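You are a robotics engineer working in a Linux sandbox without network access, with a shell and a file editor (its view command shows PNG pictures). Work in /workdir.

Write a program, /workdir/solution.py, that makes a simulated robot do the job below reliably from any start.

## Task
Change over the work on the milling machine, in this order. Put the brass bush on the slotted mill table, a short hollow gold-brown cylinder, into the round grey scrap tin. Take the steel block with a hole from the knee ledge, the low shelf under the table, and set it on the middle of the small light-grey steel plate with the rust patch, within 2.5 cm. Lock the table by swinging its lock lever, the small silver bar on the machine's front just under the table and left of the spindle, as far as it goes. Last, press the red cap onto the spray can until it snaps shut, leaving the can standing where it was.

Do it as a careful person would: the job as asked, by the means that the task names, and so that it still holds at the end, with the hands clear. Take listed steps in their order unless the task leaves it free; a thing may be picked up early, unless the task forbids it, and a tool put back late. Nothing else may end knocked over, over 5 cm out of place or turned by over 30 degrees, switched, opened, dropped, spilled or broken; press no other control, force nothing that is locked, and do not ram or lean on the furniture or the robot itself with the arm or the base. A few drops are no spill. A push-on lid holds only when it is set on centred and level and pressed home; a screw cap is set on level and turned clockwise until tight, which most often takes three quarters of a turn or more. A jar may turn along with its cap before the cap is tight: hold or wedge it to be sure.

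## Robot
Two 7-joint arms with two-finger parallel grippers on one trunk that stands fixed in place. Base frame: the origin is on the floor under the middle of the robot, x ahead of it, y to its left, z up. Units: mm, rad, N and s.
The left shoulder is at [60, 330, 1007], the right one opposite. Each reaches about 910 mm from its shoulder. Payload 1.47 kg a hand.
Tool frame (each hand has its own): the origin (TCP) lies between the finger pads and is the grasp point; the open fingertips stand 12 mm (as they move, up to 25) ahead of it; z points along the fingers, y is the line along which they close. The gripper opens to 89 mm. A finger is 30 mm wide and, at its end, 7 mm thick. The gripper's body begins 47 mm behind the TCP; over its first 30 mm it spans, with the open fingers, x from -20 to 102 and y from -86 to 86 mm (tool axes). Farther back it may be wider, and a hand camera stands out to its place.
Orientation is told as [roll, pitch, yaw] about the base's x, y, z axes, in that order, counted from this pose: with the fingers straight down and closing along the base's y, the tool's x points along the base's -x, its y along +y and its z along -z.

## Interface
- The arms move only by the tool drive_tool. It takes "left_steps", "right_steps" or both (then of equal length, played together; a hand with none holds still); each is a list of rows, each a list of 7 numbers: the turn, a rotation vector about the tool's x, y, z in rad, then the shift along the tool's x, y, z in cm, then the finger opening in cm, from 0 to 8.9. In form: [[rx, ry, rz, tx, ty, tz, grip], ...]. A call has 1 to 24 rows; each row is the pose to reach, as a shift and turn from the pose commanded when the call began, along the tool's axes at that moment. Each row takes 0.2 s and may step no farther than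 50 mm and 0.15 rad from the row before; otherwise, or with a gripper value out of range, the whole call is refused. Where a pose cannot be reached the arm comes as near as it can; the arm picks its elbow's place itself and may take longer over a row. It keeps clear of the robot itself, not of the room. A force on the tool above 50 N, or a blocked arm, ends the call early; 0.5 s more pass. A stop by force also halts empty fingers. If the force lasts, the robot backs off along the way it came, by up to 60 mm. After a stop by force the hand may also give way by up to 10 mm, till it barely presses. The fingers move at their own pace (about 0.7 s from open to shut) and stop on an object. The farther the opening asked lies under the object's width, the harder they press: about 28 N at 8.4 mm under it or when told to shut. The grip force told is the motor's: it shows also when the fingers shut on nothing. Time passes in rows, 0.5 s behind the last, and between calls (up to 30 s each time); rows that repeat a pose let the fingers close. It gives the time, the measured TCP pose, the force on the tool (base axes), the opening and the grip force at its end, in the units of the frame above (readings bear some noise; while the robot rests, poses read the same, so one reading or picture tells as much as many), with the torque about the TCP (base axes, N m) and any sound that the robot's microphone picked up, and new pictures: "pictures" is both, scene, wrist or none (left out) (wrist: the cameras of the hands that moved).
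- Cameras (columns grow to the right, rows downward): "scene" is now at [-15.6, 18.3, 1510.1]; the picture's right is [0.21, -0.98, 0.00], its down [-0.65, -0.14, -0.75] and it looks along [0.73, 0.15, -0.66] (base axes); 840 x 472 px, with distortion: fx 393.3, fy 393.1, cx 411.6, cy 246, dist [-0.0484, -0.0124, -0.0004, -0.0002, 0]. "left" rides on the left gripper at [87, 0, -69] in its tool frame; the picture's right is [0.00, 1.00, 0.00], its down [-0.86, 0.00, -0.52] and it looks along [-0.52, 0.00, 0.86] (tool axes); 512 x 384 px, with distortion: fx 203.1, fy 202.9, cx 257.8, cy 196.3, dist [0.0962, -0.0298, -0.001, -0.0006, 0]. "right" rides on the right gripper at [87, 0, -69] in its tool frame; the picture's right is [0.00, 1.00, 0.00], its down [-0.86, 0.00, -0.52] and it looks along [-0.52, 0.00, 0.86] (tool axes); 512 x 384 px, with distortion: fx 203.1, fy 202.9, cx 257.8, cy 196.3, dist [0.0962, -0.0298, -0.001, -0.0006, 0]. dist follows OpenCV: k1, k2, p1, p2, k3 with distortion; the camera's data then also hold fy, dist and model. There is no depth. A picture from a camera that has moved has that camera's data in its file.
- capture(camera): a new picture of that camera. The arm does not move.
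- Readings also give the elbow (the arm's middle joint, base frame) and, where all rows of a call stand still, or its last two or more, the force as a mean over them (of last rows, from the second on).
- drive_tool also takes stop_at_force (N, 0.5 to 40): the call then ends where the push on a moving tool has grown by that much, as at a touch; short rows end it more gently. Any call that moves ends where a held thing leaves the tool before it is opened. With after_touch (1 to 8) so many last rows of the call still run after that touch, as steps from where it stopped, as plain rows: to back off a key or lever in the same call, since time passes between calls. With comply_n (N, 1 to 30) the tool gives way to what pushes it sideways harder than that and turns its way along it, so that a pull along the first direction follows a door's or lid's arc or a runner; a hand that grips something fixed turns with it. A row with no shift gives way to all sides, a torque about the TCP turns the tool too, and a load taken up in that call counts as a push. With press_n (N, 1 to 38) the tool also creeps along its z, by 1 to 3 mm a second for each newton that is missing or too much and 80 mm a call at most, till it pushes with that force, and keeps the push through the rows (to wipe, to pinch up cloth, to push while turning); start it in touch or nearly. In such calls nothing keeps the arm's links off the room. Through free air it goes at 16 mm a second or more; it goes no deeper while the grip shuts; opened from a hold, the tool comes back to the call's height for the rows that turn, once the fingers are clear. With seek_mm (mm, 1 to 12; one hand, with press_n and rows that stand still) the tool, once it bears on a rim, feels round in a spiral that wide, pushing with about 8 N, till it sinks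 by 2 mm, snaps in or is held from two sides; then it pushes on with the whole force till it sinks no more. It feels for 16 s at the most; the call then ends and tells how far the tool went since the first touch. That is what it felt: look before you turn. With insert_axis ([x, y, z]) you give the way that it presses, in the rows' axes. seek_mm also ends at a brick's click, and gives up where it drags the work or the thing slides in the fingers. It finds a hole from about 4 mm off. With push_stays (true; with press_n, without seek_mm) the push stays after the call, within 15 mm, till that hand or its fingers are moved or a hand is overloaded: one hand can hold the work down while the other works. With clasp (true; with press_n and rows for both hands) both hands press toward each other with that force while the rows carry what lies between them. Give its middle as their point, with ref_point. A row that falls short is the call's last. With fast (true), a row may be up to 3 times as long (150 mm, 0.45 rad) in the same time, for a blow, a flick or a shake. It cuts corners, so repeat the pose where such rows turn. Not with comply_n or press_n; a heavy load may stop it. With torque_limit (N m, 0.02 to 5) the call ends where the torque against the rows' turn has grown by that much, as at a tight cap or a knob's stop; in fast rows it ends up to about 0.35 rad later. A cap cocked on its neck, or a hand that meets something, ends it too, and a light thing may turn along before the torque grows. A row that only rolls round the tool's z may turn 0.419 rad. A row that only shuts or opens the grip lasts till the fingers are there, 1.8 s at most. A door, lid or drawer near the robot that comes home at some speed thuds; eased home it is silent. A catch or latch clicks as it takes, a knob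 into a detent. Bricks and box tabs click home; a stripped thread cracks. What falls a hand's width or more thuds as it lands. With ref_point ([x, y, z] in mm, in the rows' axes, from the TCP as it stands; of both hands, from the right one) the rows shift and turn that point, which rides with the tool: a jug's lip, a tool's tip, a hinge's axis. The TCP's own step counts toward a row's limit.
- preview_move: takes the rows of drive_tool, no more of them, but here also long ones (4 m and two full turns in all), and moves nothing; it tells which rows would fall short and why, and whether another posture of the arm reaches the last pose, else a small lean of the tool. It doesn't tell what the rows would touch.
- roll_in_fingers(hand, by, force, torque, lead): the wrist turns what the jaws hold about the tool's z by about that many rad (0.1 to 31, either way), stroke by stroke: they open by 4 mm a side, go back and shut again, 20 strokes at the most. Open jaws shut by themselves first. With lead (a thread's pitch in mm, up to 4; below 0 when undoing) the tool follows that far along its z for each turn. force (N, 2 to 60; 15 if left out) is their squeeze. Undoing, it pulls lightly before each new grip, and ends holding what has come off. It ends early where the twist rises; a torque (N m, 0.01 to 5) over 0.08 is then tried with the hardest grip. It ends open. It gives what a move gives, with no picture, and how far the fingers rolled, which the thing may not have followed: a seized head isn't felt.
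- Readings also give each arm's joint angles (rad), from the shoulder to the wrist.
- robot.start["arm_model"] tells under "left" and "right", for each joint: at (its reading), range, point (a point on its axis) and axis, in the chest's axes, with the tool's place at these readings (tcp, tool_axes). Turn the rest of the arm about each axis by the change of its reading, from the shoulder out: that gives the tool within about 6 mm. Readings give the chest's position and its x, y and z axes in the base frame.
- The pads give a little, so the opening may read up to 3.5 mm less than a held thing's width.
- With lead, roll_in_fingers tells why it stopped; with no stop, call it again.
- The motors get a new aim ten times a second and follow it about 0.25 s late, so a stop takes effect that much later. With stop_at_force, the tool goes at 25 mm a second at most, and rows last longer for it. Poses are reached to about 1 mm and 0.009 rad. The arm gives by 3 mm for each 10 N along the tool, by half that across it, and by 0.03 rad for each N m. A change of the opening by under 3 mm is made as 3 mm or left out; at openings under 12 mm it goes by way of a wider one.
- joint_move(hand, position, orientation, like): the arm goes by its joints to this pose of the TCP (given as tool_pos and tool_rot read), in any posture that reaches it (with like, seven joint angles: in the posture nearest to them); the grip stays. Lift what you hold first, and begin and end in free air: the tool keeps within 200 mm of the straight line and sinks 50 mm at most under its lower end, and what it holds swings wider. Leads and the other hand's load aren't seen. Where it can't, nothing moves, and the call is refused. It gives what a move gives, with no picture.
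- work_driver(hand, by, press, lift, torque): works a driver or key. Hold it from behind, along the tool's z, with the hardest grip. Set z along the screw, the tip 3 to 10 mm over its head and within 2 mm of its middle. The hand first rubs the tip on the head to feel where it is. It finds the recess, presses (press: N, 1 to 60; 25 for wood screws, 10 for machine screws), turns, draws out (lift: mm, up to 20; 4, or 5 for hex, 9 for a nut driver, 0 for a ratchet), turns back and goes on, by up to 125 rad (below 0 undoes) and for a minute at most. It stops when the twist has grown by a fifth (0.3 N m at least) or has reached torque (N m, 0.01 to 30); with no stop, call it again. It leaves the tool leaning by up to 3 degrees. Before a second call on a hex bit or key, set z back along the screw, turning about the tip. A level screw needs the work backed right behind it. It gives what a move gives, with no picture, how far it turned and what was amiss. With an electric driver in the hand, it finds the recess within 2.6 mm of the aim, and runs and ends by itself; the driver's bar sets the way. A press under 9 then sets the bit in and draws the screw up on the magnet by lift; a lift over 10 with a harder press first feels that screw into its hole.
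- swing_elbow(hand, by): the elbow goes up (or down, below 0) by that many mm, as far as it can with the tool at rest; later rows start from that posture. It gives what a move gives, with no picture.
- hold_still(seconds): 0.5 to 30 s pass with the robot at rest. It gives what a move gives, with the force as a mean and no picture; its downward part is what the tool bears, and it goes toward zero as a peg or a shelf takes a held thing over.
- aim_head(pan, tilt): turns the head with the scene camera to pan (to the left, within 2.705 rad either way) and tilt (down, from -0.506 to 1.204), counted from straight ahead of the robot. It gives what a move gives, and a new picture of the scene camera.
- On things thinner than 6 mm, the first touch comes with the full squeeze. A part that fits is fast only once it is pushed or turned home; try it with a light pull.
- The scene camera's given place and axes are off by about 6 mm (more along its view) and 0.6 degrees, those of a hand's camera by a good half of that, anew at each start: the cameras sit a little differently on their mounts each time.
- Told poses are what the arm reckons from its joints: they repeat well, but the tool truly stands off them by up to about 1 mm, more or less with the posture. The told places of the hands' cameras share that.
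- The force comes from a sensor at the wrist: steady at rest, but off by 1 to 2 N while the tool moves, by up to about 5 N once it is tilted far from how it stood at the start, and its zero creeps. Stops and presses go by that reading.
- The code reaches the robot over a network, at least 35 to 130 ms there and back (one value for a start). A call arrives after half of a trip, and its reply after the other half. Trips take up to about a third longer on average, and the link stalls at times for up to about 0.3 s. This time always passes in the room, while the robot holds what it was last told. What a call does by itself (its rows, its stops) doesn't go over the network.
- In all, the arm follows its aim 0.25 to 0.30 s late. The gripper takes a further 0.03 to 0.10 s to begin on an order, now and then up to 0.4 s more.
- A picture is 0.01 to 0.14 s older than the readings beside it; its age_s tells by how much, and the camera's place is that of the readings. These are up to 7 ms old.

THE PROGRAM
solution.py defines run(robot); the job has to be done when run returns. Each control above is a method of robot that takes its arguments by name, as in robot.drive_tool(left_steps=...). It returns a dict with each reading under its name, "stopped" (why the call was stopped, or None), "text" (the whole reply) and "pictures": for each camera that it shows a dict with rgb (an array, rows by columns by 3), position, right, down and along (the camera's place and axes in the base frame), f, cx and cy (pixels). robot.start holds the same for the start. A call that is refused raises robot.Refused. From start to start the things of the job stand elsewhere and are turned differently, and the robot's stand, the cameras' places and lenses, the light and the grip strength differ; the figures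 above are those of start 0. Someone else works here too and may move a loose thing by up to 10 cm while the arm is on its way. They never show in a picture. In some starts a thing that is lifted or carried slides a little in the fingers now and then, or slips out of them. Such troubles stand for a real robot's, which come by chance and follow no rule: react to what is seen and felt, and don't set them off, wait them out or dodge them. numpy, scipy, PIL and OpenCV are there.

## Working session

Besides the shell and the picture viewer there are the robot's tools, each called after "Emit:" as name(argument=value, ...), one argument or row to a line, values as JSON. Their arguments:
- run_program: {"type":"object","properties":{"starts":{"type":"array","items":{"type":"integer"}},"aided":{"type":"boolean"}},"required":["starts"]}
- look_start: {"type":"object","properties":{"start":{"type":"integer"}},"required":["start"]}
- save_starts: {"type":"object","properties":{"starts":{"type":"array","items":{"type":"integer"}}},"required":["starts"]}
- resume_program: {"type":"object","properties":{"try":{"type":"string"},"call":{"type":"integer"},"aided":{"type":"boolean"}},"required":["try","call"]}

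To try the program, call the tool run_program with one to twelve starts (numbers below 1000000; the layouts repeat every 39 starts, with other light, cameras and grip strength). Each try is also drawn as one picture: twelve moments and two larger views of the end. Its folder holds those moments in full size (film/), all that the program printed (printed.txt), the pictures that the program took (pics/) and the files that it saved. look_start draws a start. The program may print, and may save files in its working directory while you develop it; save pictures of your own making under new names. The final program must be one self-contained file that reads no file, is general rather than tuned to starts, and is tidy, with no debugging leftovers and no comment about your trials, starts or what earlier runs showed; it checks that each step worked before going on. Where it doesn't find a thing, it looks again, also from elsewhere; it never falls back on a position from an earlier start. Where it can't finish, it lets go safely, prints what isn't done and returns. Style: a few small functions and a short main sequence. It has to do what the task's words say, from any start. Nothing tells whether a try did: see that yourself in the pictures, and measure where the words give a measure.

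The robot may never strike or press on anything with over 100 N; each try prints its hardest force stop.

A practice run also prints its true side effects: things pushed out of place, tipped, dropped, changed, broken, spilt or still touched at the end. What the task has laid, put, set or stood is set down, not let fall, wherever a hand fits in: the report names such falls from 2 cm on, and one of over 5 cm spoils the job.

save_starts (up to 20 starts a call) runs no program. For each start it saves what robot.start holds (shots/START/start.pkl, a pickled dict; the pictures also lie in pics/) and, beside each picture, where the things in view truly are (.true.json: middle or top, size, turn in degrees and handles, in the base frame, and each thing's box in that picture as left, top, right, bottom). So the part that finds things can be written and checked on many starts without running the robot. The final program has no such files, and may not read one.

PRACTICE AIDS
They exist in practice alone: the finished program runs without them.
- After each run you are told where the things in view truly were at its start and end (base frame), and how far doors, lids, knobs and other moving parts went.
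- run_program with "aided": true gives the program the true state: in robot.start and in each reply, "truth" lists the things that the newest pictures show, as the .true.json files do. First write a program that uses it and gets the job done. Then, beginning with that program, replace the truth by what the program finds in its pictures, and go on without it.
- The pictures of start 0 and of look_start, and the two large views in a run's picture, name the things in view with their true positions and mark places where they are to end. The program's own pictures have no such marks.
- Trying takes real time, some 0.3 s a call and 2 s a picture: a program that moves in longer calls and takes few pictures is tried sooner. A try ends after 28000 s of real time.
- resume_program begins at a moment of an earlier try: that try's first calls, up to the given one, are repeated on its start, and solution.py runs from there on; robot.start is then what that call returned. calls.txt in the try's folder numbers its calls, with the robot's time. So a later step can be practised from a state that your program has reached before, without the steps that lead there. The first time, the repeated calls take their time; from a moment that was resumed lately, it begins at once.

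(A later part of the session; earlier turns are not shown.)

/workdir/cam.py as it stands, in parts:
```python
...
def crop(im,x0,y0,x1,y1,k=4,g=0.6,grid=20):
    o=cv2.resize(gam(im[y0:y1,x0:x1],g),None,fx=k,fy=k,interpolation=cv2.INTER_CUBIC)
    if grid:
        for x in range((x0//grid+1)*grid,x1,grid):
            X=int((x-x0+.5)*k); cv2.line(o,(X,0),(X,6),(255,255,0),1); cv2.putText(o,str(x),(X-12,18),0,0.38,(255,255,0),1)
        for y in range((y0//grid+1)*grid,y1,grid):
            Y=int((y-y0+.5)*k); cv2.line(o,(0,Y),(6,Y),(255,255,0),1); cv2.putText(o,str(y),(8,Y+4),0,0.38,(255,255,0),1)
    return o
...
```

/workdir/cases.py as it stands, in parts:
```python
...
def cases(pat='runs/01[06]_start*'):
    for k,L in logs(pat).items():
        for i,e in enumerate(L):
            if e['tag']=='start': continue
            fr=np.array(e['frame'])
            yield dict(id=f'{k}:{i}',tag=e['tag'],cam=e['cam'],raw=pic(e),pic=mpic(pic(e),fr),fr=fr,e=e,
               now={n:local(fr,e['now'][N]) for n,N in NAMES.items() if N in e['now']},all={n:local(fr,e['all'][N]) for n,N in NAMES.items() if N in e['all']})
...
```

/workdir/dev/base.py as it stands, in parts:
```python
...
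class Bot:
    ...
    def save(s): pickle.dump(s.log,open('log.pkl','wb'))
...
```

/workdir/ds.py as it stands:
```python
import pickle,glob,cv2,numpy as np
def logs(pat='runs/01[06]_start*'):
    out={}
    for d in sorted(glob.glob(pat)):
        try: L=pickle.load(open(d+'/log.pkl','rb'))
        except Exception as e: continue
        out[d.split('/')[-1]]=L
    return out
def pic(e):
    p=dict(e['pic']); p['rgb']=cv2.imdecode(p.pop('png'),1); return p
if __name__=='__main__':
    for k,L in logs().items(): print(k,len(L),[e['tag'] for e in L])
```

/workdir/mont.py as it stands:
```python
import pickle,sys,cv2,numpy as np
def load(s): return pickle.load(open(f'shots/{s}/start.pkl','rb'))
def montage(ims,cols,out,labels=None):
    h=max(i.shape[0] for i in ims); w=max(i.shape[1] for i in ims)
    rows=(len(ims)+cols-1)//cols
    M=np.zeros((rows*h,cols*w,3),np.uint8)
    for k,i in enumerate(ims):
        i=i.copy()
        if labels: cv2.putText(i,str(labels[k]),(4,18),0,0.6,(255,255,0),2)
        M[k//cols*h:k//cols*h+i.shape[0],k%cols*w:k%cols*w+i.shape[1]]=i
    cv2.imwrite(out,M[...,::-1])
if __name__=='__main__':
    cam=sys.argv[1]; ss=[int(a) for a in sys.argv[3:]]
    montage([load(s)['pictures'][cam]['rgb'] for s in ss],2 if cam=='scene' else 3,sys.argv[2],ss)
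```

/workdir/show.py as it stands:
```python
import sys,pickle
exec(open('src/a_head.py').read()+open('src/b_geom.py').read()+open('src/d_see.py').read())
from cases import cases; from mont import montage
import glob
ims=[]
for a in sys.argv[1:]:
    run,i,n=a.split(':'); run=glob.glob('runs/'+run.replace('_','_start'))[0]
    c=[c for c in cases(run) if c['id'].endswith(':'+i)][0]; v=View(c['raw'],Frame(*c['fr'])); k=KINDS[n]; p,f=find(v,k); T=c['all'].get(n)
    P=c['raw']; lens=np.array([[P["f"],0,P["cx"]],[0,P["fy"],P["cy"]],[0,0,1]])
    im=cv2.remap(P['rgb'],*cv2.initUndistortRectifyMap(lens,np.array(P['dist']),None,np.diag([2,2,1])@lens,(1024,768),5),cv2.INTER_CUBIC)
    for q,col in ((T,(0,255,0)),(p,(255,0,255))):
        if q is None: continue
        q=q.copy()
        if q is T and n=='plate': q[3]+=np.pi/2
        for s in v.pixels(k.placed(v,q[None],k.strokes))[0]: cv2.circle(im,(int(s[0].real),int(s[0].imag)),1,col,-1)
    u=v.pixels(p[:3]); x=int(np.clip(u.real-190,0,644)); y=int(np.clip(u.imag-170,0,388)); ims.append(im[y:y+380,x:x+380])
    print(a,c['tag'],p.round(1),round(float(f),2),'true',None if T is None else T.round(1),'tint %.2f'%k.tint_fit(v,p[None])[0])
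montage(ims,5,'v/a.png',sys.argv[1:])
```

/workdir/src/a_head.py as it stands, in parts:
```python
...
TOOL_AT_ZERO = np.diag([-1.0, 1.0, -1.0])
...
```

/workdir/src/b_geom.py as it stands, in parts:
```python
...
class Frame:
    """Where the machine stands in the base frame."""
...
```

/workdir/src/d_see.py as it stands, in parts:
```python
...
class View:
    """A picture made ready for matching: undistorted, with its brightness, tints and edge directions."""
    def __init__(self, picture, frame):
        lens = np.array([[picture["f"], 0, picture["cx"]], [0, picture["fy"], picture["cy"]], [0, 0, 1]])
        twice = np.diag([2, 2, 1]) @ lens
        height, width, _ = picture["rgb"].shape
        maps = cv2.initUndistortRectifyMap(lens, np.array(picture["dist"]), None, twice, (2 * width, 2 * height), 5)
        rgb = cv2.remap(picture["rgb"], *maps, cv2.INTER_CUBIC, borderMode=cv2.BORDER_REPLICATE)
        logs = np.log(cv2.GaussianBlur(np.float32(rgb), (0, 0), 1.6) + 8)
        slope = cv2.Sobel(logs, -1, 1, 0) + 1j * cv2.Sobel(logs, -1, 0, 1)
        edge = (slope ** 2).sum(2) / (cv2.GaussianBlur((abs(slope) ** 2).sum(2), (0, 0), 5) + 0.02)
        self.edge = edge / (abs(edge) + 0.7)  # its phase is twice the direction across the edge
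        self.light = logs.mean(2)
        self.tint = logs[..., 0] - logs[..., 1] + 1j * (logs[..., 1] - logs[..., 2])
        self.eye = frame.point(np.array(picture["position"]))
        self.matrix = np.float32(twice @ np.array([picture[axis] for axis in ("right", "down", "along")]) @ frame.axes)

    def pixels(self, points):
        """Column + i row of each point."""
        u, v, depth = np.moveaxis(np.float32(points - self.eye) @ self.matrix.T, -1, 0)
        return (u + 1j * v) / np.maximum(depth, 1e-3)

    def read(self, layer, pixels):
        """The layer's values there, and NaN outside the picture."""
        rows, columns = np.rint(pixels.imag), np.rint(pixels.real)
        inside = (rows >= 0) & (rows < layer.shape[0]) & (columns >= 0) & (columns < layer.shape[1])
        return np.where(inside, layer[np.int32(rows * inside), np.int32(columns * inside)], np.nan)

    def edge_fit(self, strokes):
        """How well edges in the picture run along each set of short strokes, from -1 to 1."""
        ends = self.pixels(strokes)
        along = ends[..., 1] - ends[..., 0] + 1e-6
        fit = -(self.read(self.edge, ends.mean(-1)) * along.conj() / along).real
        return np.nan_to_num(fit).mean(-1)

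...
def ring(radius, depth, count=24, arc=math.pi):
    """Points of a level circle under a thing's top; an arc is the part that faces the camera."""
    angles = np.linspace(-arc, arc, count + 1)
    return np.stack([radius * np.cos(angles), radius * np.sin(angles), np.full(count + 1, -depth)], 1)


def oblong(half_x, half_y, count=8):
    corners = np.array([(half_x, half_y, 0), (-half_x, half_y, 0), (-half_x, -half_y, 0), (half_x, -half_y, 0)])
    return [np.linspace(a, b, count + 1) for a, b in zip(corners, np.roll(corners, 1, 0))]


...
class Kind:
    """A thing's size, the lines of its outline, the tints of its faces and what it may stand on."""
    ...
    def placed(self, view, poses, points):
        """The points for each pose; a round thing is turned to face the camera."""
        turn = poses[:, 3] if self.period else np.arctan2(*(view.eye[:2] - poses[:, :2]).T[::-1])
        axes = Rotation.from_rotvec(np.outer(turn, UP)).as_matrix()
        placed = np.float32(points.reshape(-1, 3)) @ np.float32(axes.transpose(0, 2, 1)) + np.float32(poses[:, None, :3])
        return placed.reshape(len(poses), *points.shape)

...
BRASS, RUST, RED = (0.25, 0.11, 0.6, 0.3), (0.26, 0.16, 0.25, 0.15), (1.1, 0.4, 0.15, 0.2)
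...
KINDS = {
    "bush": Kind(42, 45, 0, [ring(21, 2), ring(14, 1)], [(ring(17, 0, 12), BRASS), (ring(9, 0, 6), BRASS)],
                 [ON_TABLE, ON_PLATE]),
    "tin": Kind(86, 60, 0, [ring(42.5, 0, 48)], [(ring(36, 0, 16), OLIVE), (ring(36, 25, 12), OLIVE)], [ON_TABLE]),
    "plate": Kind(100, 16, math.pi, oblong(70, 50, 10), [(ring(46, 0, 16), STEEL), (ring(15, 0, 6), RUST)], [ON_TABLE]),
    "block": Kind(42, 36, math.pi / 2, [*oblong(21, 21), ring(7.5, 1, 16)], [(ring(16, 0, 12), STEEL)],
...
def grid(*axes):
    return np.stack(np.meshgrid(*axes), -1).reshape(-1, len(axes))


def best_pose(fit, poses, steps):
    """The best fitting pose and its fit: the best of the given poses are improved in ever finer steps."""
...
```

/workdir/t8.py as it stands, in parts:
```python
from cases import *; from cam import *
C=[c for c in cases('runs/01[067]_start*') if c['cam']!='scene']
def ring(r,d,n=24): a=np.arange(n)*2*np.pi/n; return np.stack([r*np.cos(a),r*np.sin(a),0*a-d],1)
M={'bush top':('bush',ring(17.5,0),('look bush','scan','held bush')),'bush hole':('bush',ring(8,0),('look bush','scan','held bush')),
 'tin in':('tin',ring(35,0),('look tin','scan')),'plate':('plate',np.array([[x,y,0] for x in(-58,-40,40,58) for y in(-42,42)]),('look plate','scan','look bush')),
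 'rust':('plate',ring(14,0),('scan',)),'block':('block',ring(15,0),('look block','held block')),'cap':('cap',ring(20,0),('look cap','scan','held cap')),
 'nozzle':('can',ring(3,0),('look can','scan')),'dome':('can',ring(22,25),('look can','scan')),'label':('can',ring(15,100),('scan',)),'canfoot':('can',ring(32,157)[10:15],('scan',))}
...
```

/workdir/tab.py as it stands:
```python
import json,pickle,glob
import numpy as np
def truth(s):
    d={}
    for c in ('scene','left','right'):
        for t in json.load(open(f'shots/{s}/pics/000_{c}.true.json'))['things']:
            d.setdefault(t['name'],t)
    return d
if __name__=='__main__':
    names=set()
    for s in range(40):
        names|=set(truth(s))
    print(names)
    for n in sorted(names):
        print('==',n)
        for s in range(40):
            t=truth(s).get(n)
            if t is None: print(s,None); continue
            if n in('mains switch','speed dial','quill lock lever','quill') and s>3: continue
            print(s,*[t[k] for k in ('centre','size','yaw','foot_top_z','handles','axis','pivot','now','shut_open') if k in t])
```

View /workdir/v/a.png

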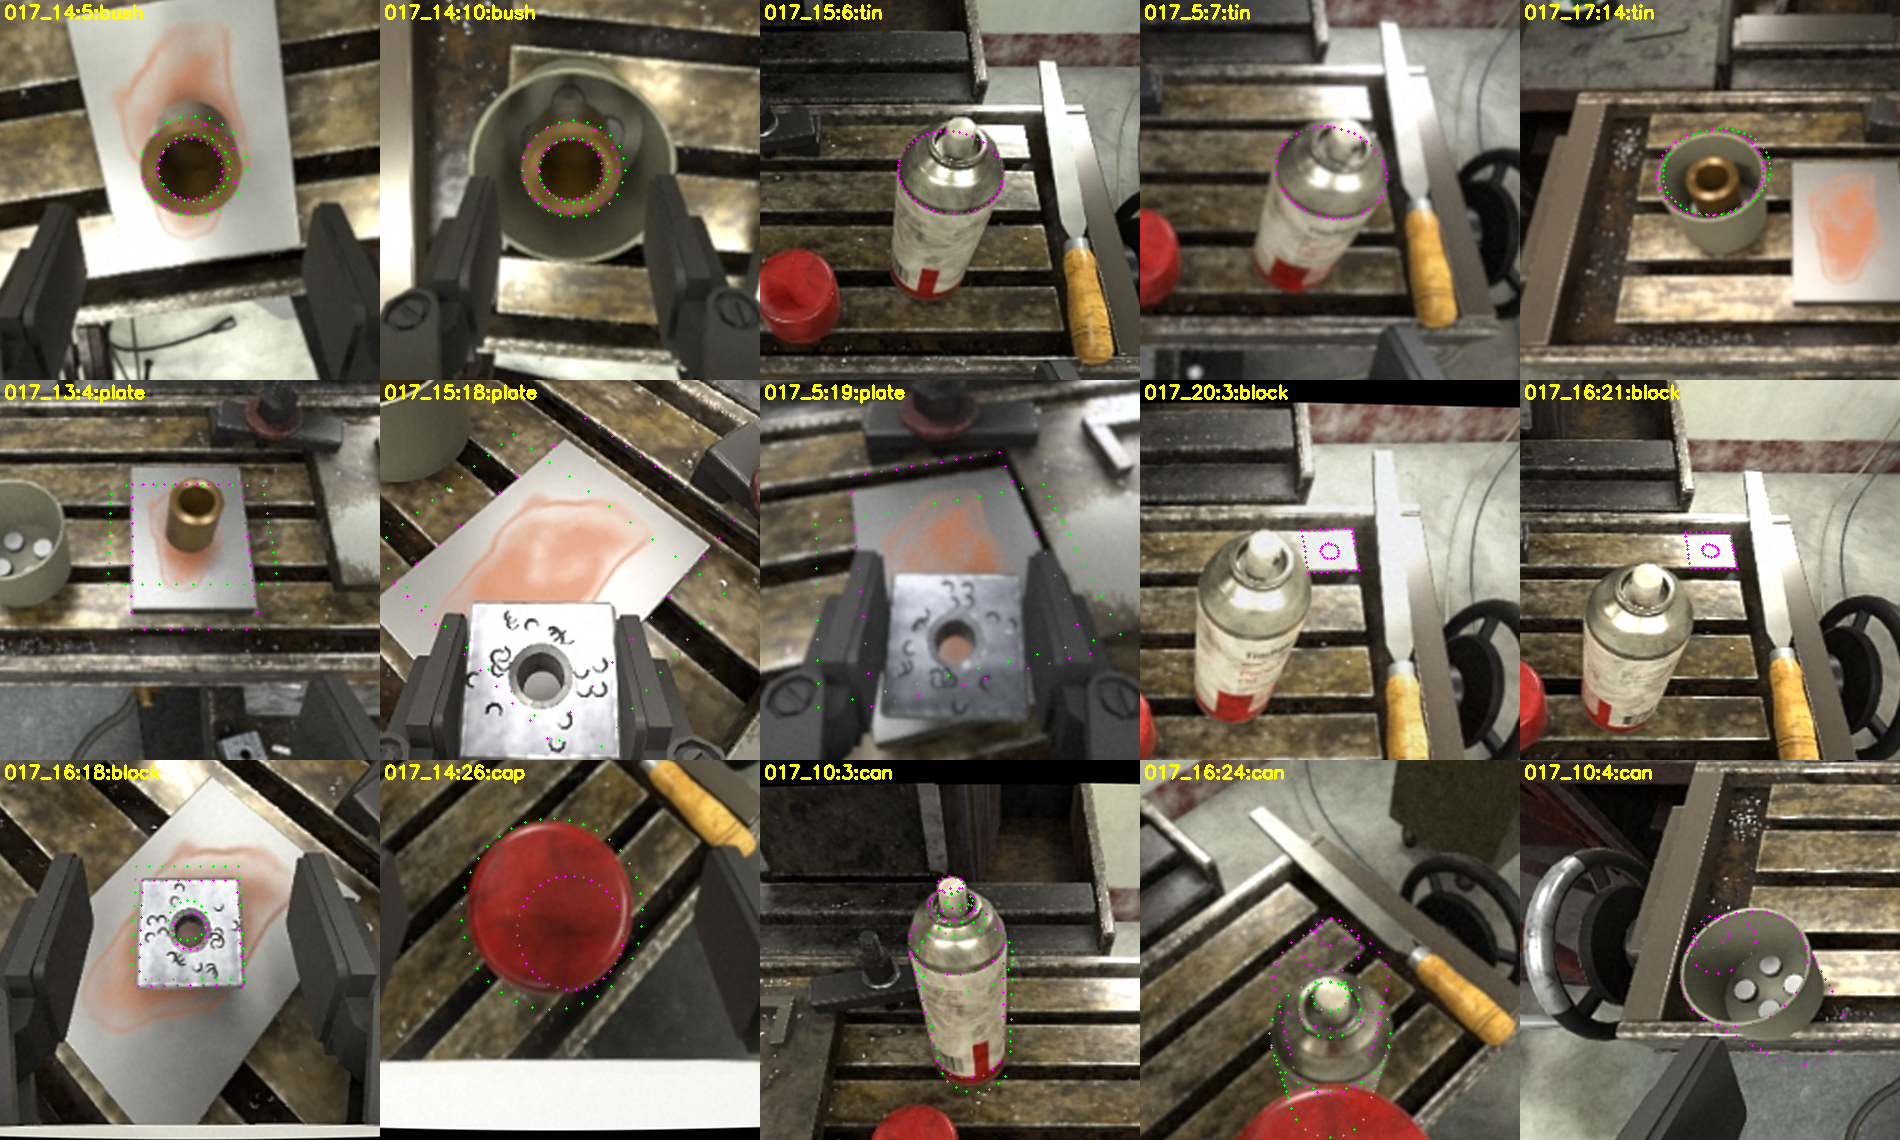

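```bash
cd /workdir && cat > dims.py <<'EOF'
import sys
exec(open('src/a_head.py').read()+open('src/b_geom.py').read()+open('src/d_see.py').read())
from cases import cases
C=[c for c in cases('runs/01[067]_start*') if c['cam']!='scene']
def strokes(lines): return np.vstack([np.stack([l[:-1],l[1:]],1) for l in lines])
def prof(n,tags,make,vals,cen,turn=0,lim=30,span=9):
    out=[]
    cs=[c for c in C if c['tag'] in tags and n in c['now'] and abs(c['now'][n][1]-c['pic']['position'][1])<150]
    for c in [cs[i] for i in np.unique(np.linspace(0,len(cs)-1,lim).astype(int))]:
        v=View(c['raw'],Frame(*c['fr'])); T=c['now'][n]+[0,0,0,turn]; k=KINDS[n]
        P=T+grid(np.arange(-span,span+.1,.5),np.arange(-span,span+.1,.5),0,0)
        sc=np.array([v.edge_fit(k.placed(v,P,strokes(m))) for m in cen]); p=P[sc.max(0).argmax()]
        out.append([v.edge_fit(k.placed(v,p[None],strokes(make(r))))[0] for r in vals])
    m=np.mean(out,0); print(n,tags,len(out),' '.join(f'{a:g}:{b:.2f}' for a,b in zip(vals,m)))
if __name__=='__main__':
    prof('bush',['look bush'],lambda r:[ring(r,0)],np.arange(10,23,.5),[[ring(r,0),ring(r*2/3,0)] for r in(19,20,21)])
    prof('tin',['look tin'],lambda r:[ring(r,0,48)],np.arange(38,46,.5),[[ring(r,0,48)] for r in(41,42,43)])
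    prof('cap',['look cap'],lambda r:[ring(r,0,48)],np.arange(27,35,.5),[[ring(r,0,48)] for r in(30,31,32)])
    prof('block',['look block'],lambda r:oblong(r,r),np.arange(17,24,.5),[oblong(r,r)+[ring(7,0)] for r in(19,20,21)])
    prof('block',['look block'],lambda r:[ring(r,0)],np.arange(4,12,.5),[oblong(r,r)+[ring(7,0)] for r in(19,20,21)])
    cen=[oblong(a,b) for a in(48,50) for b in(58,61,64,67,70)]
    prof('plate',['scan','look bush'],lambda r:oblong(r,60)[::2],np.arange(42,54,1),cen)
    prof('plate',['scan','look bush'],lambda r:oblong(45,r)[1::2],np.arange(55,74,1),cen)
EOF
python dims.py; python - <<'EOF'
from tab import truth
t=truth(0)
for n in('blind bush','scrap tin','steel plate','half-chamfered steel block','lid','penetrating oil can'): print(n,t[n]['size'],t[n]['yaw'],t[n]['foot_top_z'])
EOF
```

```text
bush ['look bush'] 30 10:0.02 10.5:0.02 11:0.03 11.5:0.06 12:0.16 12.5:0.39 13:0.60 13.5:0.72 14:0.70 14.5:0.53 15:0.30 15.5:0.14 16:0.08 16.5:0.10 17:0.14 17.5:0.15 18:0.14 18.5:0.13 19:0.15 19.5:0.27 20:0.42 20.5:0.54 21:0.60 21.5:0.56 22:0.44 22.5:0.30
tin ['look tin'] 30 38:0.13 38.5:0.14 39:0.16 39.5:0.19 40:0.25 40.5:0.30 41:0.35 41.5:0.35 42:0.32 42.5:0.32 43:0.31 43.5:0.26 44:0.21 44.5:0.18 45:0.16 45.5:0.13
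cap ['look cap'] 30 27:0.28 27.5:0.27 28:0.27 28.5:0.25 29:0.26 29.5:0.35 30:0.38 30.5:0.39 31:0.42 31.5:0.45 32:0.41 32.5:0.32 33:0.23 33.5:0.14 34:0.09 34.5:0.05
block ['look block'] 30 17:0.02 17.5:0.05 18:0.08 18.5:0.15 19:0.25 19.5:0.37 20:0.48 20.5:0.55 21:0.52 21.5:0.44 22:0.32 22.5:0.23 23:0.16 23.5:0.12
block ['look block'] 30 4:0.20 4.5:0.35 5:0.52 5.5:0.64 6:0.65 6.5:0.58 7:0.46 7.5:0.33 8:0.26 8.5:0.23 9:0.19 9.5:0.14 10:0.08 10.5:0.04 11:0.00 11.5:-0.03
plate ['scan', 'look bush'] 30 42:0.01 43:0.01 44:0.00 45:0.00 46:0.03 47:0.13 48:0.29 49:0.42 50:0.43 51:0.31 52:0.15 53:0.04
plate ['scan', 'look bush'] 30 55:0.02 56:0.02 57:0.01 58:-0.01 59:-0.01 60:0.00 61:0.00 62:-0.00 63:0.03 64:0.05 65:0.06 66:0.08 67:0.13 68:0.18 69:0.30 70:0.38 71:0.35 72:0.27 73:0.21
blind bush [42.0, 42.0, 45.0] -90.0 [956.0, 1001.0]
scrap tin [86.0, 84.0, 60.0] -37.0 [940.0, 1000.0]
steel plate [100.0, 140.0, 16.0] -90.0 [940.0, 956.0]
half-chamfered steel block [42.0, 42.0, 36.0] -115.0 [728.0, 764.0]
lid [66.0, 66.0, 46.0] -90.0 [940.0, 985.0]
penetrating oil can [66.0, 66.0, 162.0] -165.0 [940.0, 1101.0]
```

```bash
cd /workdir && sed -i 's/        q=q.copy()\n//' show.py && python - <<'EOF'
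s=open('show.py').read().replace("        q=q.copy()\n        if q is T and n=='plate': q[3]+=np.pi/2","        if q is T and n=='plate': q=q+[0,0,0,np.pi/2]"); open('show.py','w').write(s)
from tab import truth
import collections
for n in('blind bush','scrap tin','steel plate','half-chamfered steel block','lid','penetrating oil can'): print(n,collections.Counter(tuple(truth(s)[n]['size']) for s in range(40) if n in truth(s)).most_common(4))
EOF
cat > t9.py <<'EOF'
from dims import *
import collections
KINDS['bush']=Kind(42,45,0,[ring(21,0),ring(13.7,0)],[(ring(17,0,12),BRASS)],[]); KINDS['cap']=Kind(66,46,0,[ring(31.5,0,48)],[(ring(17,0,12),RED)],[]); KINDS['tin']=Kind(66,46,0,[ring(41.7,0,48)],[(ring(17,0,12),RED)],[])
KINDS['block']=Kind(42,36,np.pi/2,[*oblong(20.6,20.6),ring(5.8,0,8)],[(ring(17,0,12),RED)],[])
D=collections.defaultdict(list)
for c in C:
    if not c['id'].startswith('017'): continue
    v=View(c['raw'],Frame(*c['fr']))
    for n in('bush','block','cap','tin','plate'):
        if n in c['now'] and (c['tag'] in('look '+n,'held '+n) or c['tag']=='scan' and n in('plate','tin') and c['pic']['position'][1]>200):
            T=c['now'][n]+[0,0,0,np.pi/2*(n=='plate')]; k=KINDS[n]
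            p,f=best_pose(lambda P:v.edge_fit(k.placed(v,P,k.strokes)),T+grid(np.arange(-12,13,2),np.arange(-12,13,2),np.arange(-24,25,3),0),(2,2,3,0))
            A=np.array([c['pic'][a] for a in('right','down','along')]); e=A@(p-T)[:3]; d=np.linalg.norm(T[:3]-v.eye)
            D[c['id'].split(':')[0],c['cam']].append(f'{n[:3]}{d:.0f}({e[0]:.0f},{e[1]:.0f},{e[2]:.0f})')
for k,v in D.items(): print(k[0][9:],k[1],*v[:11])
EOF
python t9.py
```

```text
blind bush [((42.0, 42.0, 45.0), 40)]
scrap tin [((86.0, 84.0, 60.0), 40)]
steel plate [((100.0, 140.0, 16.0), 40)]
half-chamfered steel block [((42.0, 42.0, 36.0), 40)]
lid [((66.0, 66.0, 46.0), 38)]
penetrating oil can [((66.0, 66.0, 162.0), 40)]
10 left tin304(1,-3,-21) pla340(-4,-2,-6) bus152(-3,-1,-8) bus159(-3,-1,-7) bus111(-4,-0,-8) tin159(-4,-2,-5) bus111(-4,-1,-7) tin161(-4,-1,-4) bus164(-4,-1,-9) tin304(-6,-3,-10) pla340(-4,-2,-6)
10 right blo168(0,1,-5) blo168(0,0,-7) blo109(1,1,1) pla191(-1,1,-0) blo110(0,2,1) pla204(1,1,1) blo168(0,2,1) cap160(1,2,-2) cap101(1,2,15) cap101(1,3,5) cap155(1,1,6)
12 left tin330(3,2,-19) pla360(-4,-1,-7) bus159(-2,1,2) bus111(-2,1,1) tin158(-2,-0,4) bus112(-2,1,1) tin162(-3,1,5) bus165(-3,0,-1) tin330(-10,-2,14) pla360(-4,-1,-4)
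12 right blo174(-2,1,-9) blo108(-1,1,-2) pla200(-1,2,-5) blo108(-1,4,-2) pla205(0,2,-4) blo169(-1,4,-1) cap163(-1,2,-6) cap101(-1,7,6) cap100(-1,8,8) cap156(-0,2,2)
13 left tin323(4,3,-25) pla361(-3,-1,-11) bus160(-1,1,-4) bus110(-1,2,-5) tin157(-1,1,-3) bus111(-1,2,-5) tin161(-1,2,-2) bus163(-1,1,-7) tin323(-7,-0,7) pla361(-3,0,-14) tin324(-6,-1,6)
13 right blo169(-6,0,-13) blo167(-5,0,-15) blo108(-5,0,-5) pla190(-6,-0,-8) blo108(-6,1,-7) pla204(-9,1,-12) blo168(-6,1,-5) cap162(-6,0,-10) cap100(-7,5,0) cap100(-4,4,-1) cap154(-6,1,-2)
14 left tin364(5,7,-15) pla362(-3,-1,0) bus160(-1,0,10) bus111(-2,-0,8) tin159(-2,-0,12) bus111(-2,1,9) tin162(-2,1,13) bus165(-1,-0,7) tin365(-5,0,6) pla363(-3,-0,-0) cap161(-1,1,6)
14 right blo177(-3,0,5) blo110(-1,1,9) pla204(-1,-2,4) blo110(-1,1,8) pla203(-0,0,11) blo168(-2,2,11)
15 left tin340(1,0,-15) pla363(-3,-4,-3) bus159(-2,-3,5) tin340(2,0,-15) pla363(-3,-5,-2) bus159(-2,-3,3) bus111(-2,-3,3) tin158(-2,-4,7) bus112(-2,-4,2) tin162(-2,-3,7) bus164(-2,-4,2)
15 right blo171(-0,0,0) blo109(-1,1,4) pla196(0,2,3) blo108(-1,2,6) pla203(6,-3,-10) blo168(-0,3,7) cap161(-0,1,2) cap100(0,8,15) cap100(0,5,11) cap155(-1,9,25)
16 left tin362(-5,-7,16) pla364(-2,-1,-11) bus159(0,0,-2) bus111(-0,-0,-3) tin158(0,-0,0) bus112(-1,-1,-4) tin163(0,1,2) bus165(-0,-0,-4) tin361(-5,-7,16) pla363(-2,-1,-10) cap163(1,1,-4)
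16 right blo170(0,4,-1) blo108(0,5,8) pla197(1,6,4) blo108(0,6,7) pla203(8,-1,10) blo167(1,7,8)
17 left tin340(-8,-0,17) pla362(-6,2,-7) bus160(-4,4,4) bus111(-4,4,3) tin158(-4,4,6) bus112(-3,4,2) tin161(-4,5,6) bus165(-3,4,0) tin340(-9,-1,19) pla363(-5,3,-4) tin340(-9,-1,20)
20 right tin405(-8,-6,22) pla360(-2,1,-2) bus163(-2,-1,5) bus110(-1,-0,4) tin168(-2,-0,-3) bus110(-2,-0,4) tin166(-1,1,9) bus169(-1,0,4) tin405(-8,-7,22) pla361(-2,1,-2) blo168(-1,-0,1)
5 left tin359(-3,-7,21) pla376(-1,1,-9) bus160(1,-1,3) bus110(1,-1,1) tin359(-4,-7,21) pla375(-1,-0,-7) bus160(1,-1,3) bus111(1,-1,1) tin158(1,-2,6) bus111(1,-1,1) tin161(0,-0,6)
5 right cap162(-1,1,-5) cap102(-1,6,8) cap101(1,5,4) cap156(-0,1,3)
7 right tin312(-3,4,5) pla337(-2,2,5) bus159(-2,0,4) bus111(-2,0,3) tin158(-3,0,6) bus111(-3,0,3) tin162(-3,1,7) bus164(-2,-0,2) tin313(-5,-0,14) pla338(-1,1,7) blo168(-2,2,-2)
```

```bash
cd /workdir && python - <<'EOF'
from cases import *; from cam import *; from mont import montage,load
ims=[]
for s,c in ((0,'left'),(3,'right'),(7,'right')):
    ims.append(crop(load(s)['pictures'][c]['rgb'],0,200,512,384,k=3.6 and 3,g=0.5,grid=20))
save('v/a.png',np.vstack(ims))
EOF
```

```text
(no output)
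```

View /workdir/v/a.png

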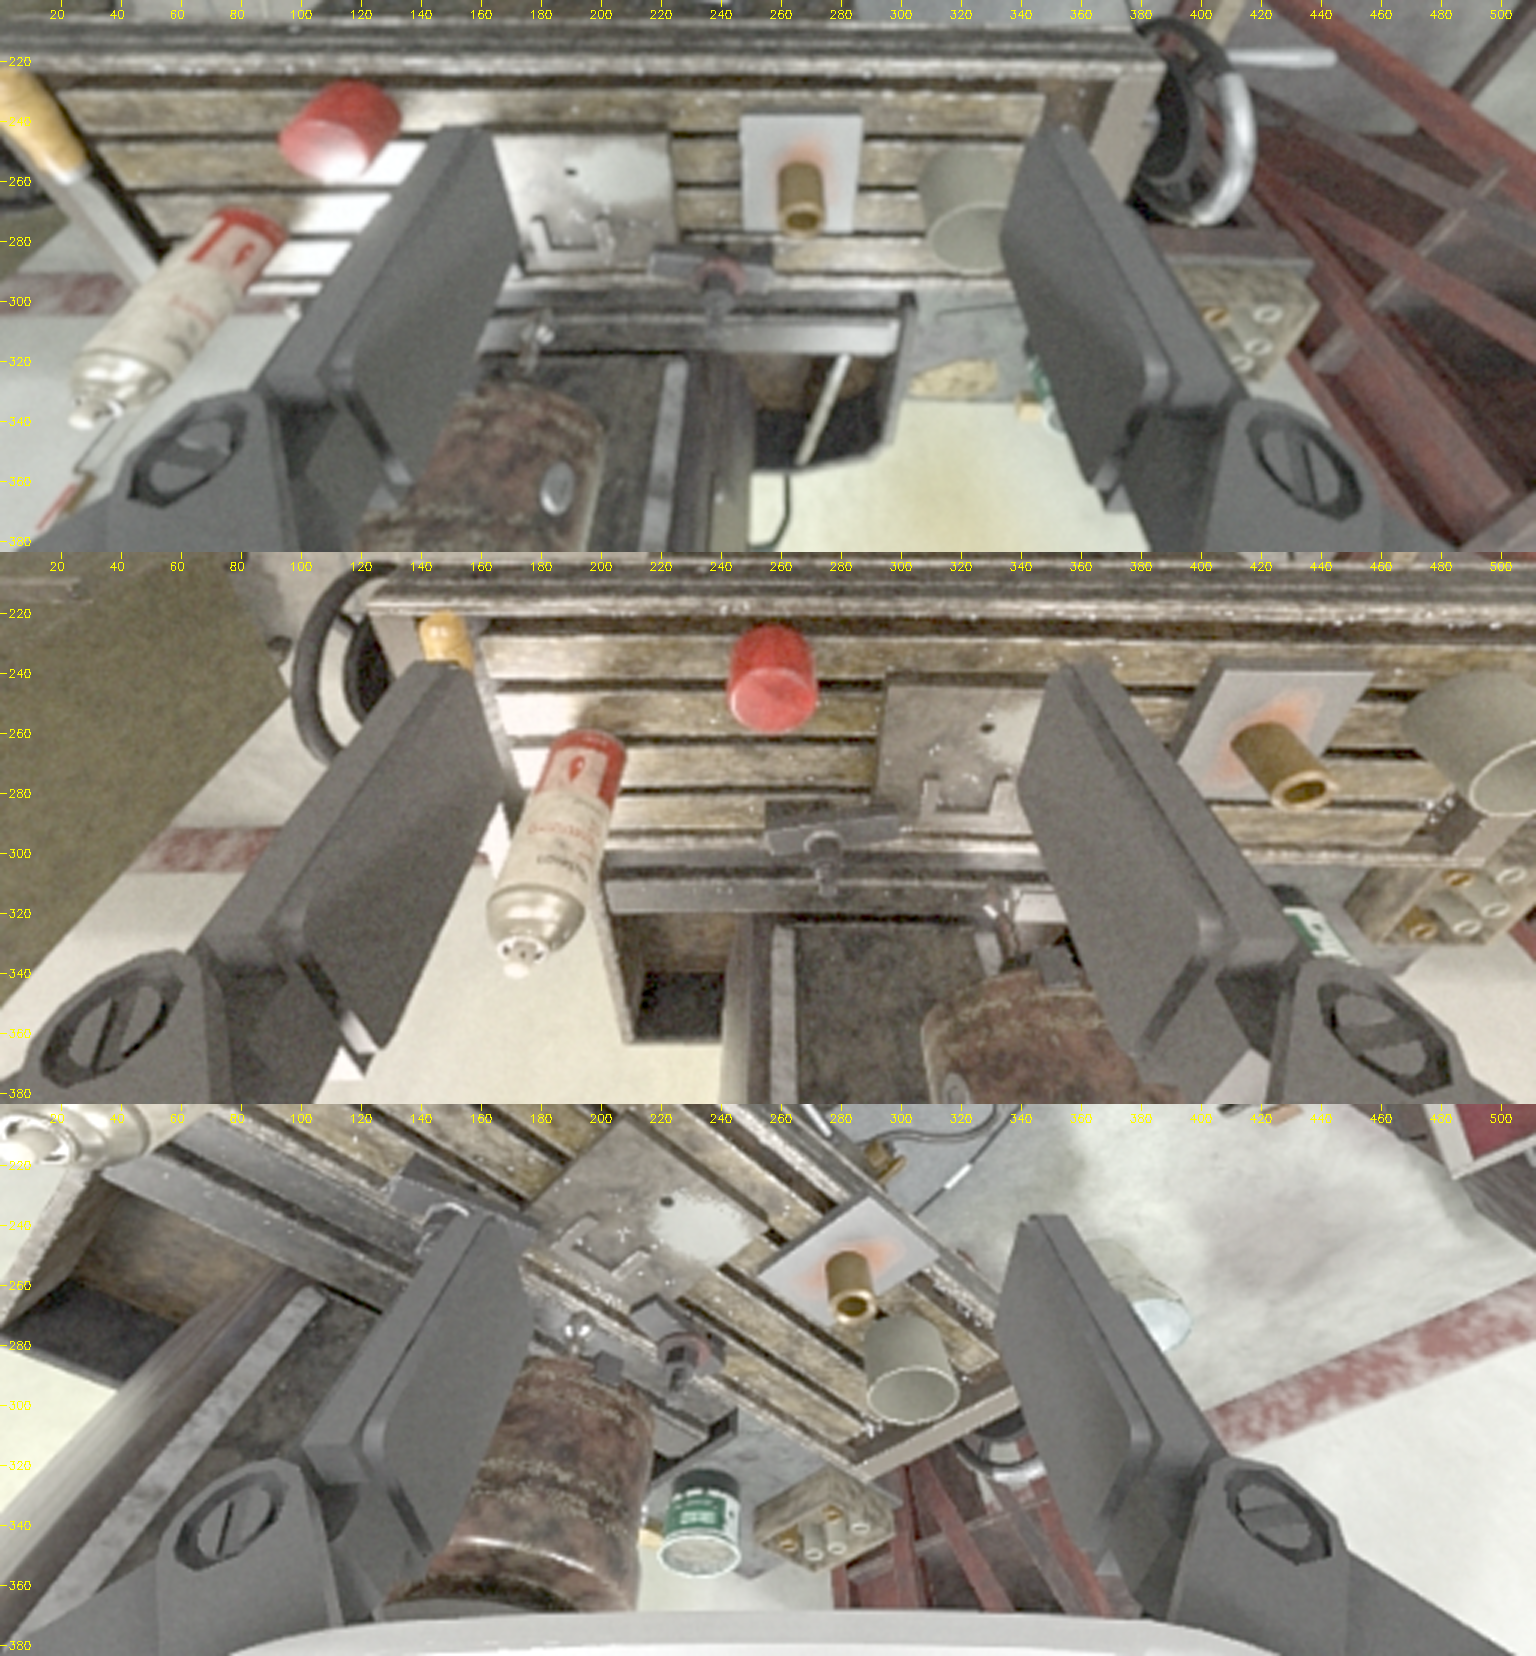

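```bash
cd /workdir && cat > fing.py <<'EOF'
import sys,pickle
exec(open('src/a_head.py').read()+open('src/b_geom.py').read()+open('src/d_see.py').read())
from mont import load,montage; from cam import hit
def toolpic(p,pos,rot):
    R=Rotation.from_euler('xyz',rot).as_matrix()@TOOL_AT_ZERO; q=dict(p); q['position']=(np.array(p['position'])-pos)@R
    for k in('right','down','along'): q[k]=np.array(p[k])@R
    return q
def sp(s,c): S=load(s); return toolpic(S['pictures'][c],np.array(S[c+'_tool_pos']),S[c+'_tool_rot'])
if __name__=='__main__':
    q=sp(0,'left'); print(q['position'],q['f'])
    for nm,uv,val,ax in (('tip out',(146,242),15,0),('tip in',(162,243),15,0),('base out',(84,330),15,0),('screw',(62,353),17,0),('screw top',(76,338),17,0),('screw bot',(46,368),17,0),('pad far tip',(174,287),-44.5,1),('pad far base',(140,362),-44.5,1),('pad near base',(116,322),-44.5,1),
        ('R tip out',(358,242),15,0),('R base out',(414,329),15,0),('R screw',(434,354),17,0),('R pad far tip',(333,280),44.5,1),('R pad far base',(363,360),44.5,1)):
        print(nm,hit(q,np.array(uv,float),val,ax).round(1))
EOF
python fing.py
```

```text
[ 87.03905231  -0.53374551 -70.02726961] 203.1
tip out [ 15.  -55.4   5.6]
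tip in [ 15.  -47.5   4.8]
base out [ 15.  -55.9 -33.3]
screw [ 17.  -56.1 -40.3]
screw top [ 17.  -55.1 -36.5]
screw bot [ 17.  -57.6 -43.8]
pad far tip [ -9.9 -44.5  -1.4]
pad far base [ -7.2 -44.5 -33.6]
pad near base [ 19.5 -44.5 -33.6]
R tip out [15.  48.3  5.5]
R base out [ 15.   49.2 -33.2]
R screw [ 17.   49.1 -40.6]
R pad far tip [-21.3  44.5  11.1]
R pad far base [-21.3  44.5 -27.6]
```

```bash
cd /workdir && cat > fing2.py <<'EOF'
from fing import *
V=[View(sp(s,c),Frame()) for s in range(0,40,2) for c in('left','right')]
def model(p):
    xt,yo,yo2,zt,xb,zb,sx,sy,sz,r,zb2=p; a=np.linspace(0,2*np.pi,13)
    lines=[np.linspace((xt,yo,zt-2),(xt,yo2,-30),13),np.linspace((xt,45,zt),(xt,yo,zt),5),np.linspace((xt-4,44.5,zt),(xb+4,44.5,zt),7),np.linspace((xb,44.5,zb),(xb,44.5,zb2),11),
           np.stack([0*a+sx,sy+r*np.cos(a),sz+r*np.sin(a)],1)]
    S=np.vstack([np.stack([l[:-1],l[1:]],1) for l in lines]); return np.vstack([S,S*[1,-1,1]])
def cal(v,S,near=None):
    G=grid(*[np.arange(-12,13,1.)]*3) if near is None else near+grid(*[np.arange(-2,2.1,1)]*3)
    return best_pose(lambda P:v.edge_fit(S-P[:,None,None]),G,(1,1,1))
p=np.array([15,52,52.5,6,-15,2,17,52.6,-40.4,3.8,-28.]); O=[None]*len(V)
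for it in range(5):
    S=model(p); R=[cal(v,S,o if it>1 else None) for v,o in zip(V,O)]; O=np.array([r[0] for r in R]); F=np.array([r[1] for r in R])
    print(p.round(1),np.median(O,0).round(1),O.std(0).round(1),np.percentile(F,[0,10,50]).round(2))
    f=lambda q:np.mean([v.edge_fit(model(q)-o) for v,o in zip(V,O)])
    for rep in range(2):
      for i in (0,1,2,3,4,6,7,8,9):
        c=[p+np.eye(11)[i]*d for d in(-2,-1,-.5,-.2,0,.2,.5,1,2)]; p=max(c,key=f)
ims=[]
for k in(0,5,11,22):
    v=V[k]; im=cv2.cvtColor(np.uint8(np.clip((v.light-2.5)*85,0,255)),cv2.COLOR_GRAY2RGB)
    for s in v.pixels(model(p)-O[k]): cv2.circle(im,(int(s[0].real),int(s[0].imag)),1,(255,0,255),-1)
    ims.append(im[430:])
montage(ims,2,'v/a.png'); pickle.dump(p,open('v/fp.pkl','wb'))
EOF
time python fing2.py
```

```text
[ 15.   52.   52.5   6.  -15.    2.   17.   52.6 -40.4   3.8 -28. ] [-0.8  0.4 -4. ] [2.8 1.8 3.6] [0.41 0.43 0.47]
[ 15.   51.3  52.7   6.  -14.7   2.   17.   52.6 -40.4   3.8 -28. ] [-0.8  0.5 -4.1] [2.8 1.8 3.5] [0.44 0.46 0.49]
[ 15.   51.3  52.7   6.  -14.7   2.   17.   52.6 -40.4   3.8 -28. ] [-0.7  0.5 -4.1] [2.8 1.8 3.5] [0.44 0.46 0.5 ]
[ 15.   51.3  52.7   6.  -14.7   2.   17.   52.6 -40.4   3.8 -28. ] [-0.7  0.5 -4.1] [2.8 1.8 3.5] [0.44 0.46 0.5 ]
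[ 15.   51.3  52.7   6.  -14.7   2.   17.   52.6 -40.4   3.8 -28. ] [-0.7  0.5 -4.1] [2.8 1.8 3.5] [0.44 0.46 0.5 ]
real	0m30.062s
user	0m30.094s
sys	0m0.476s
```

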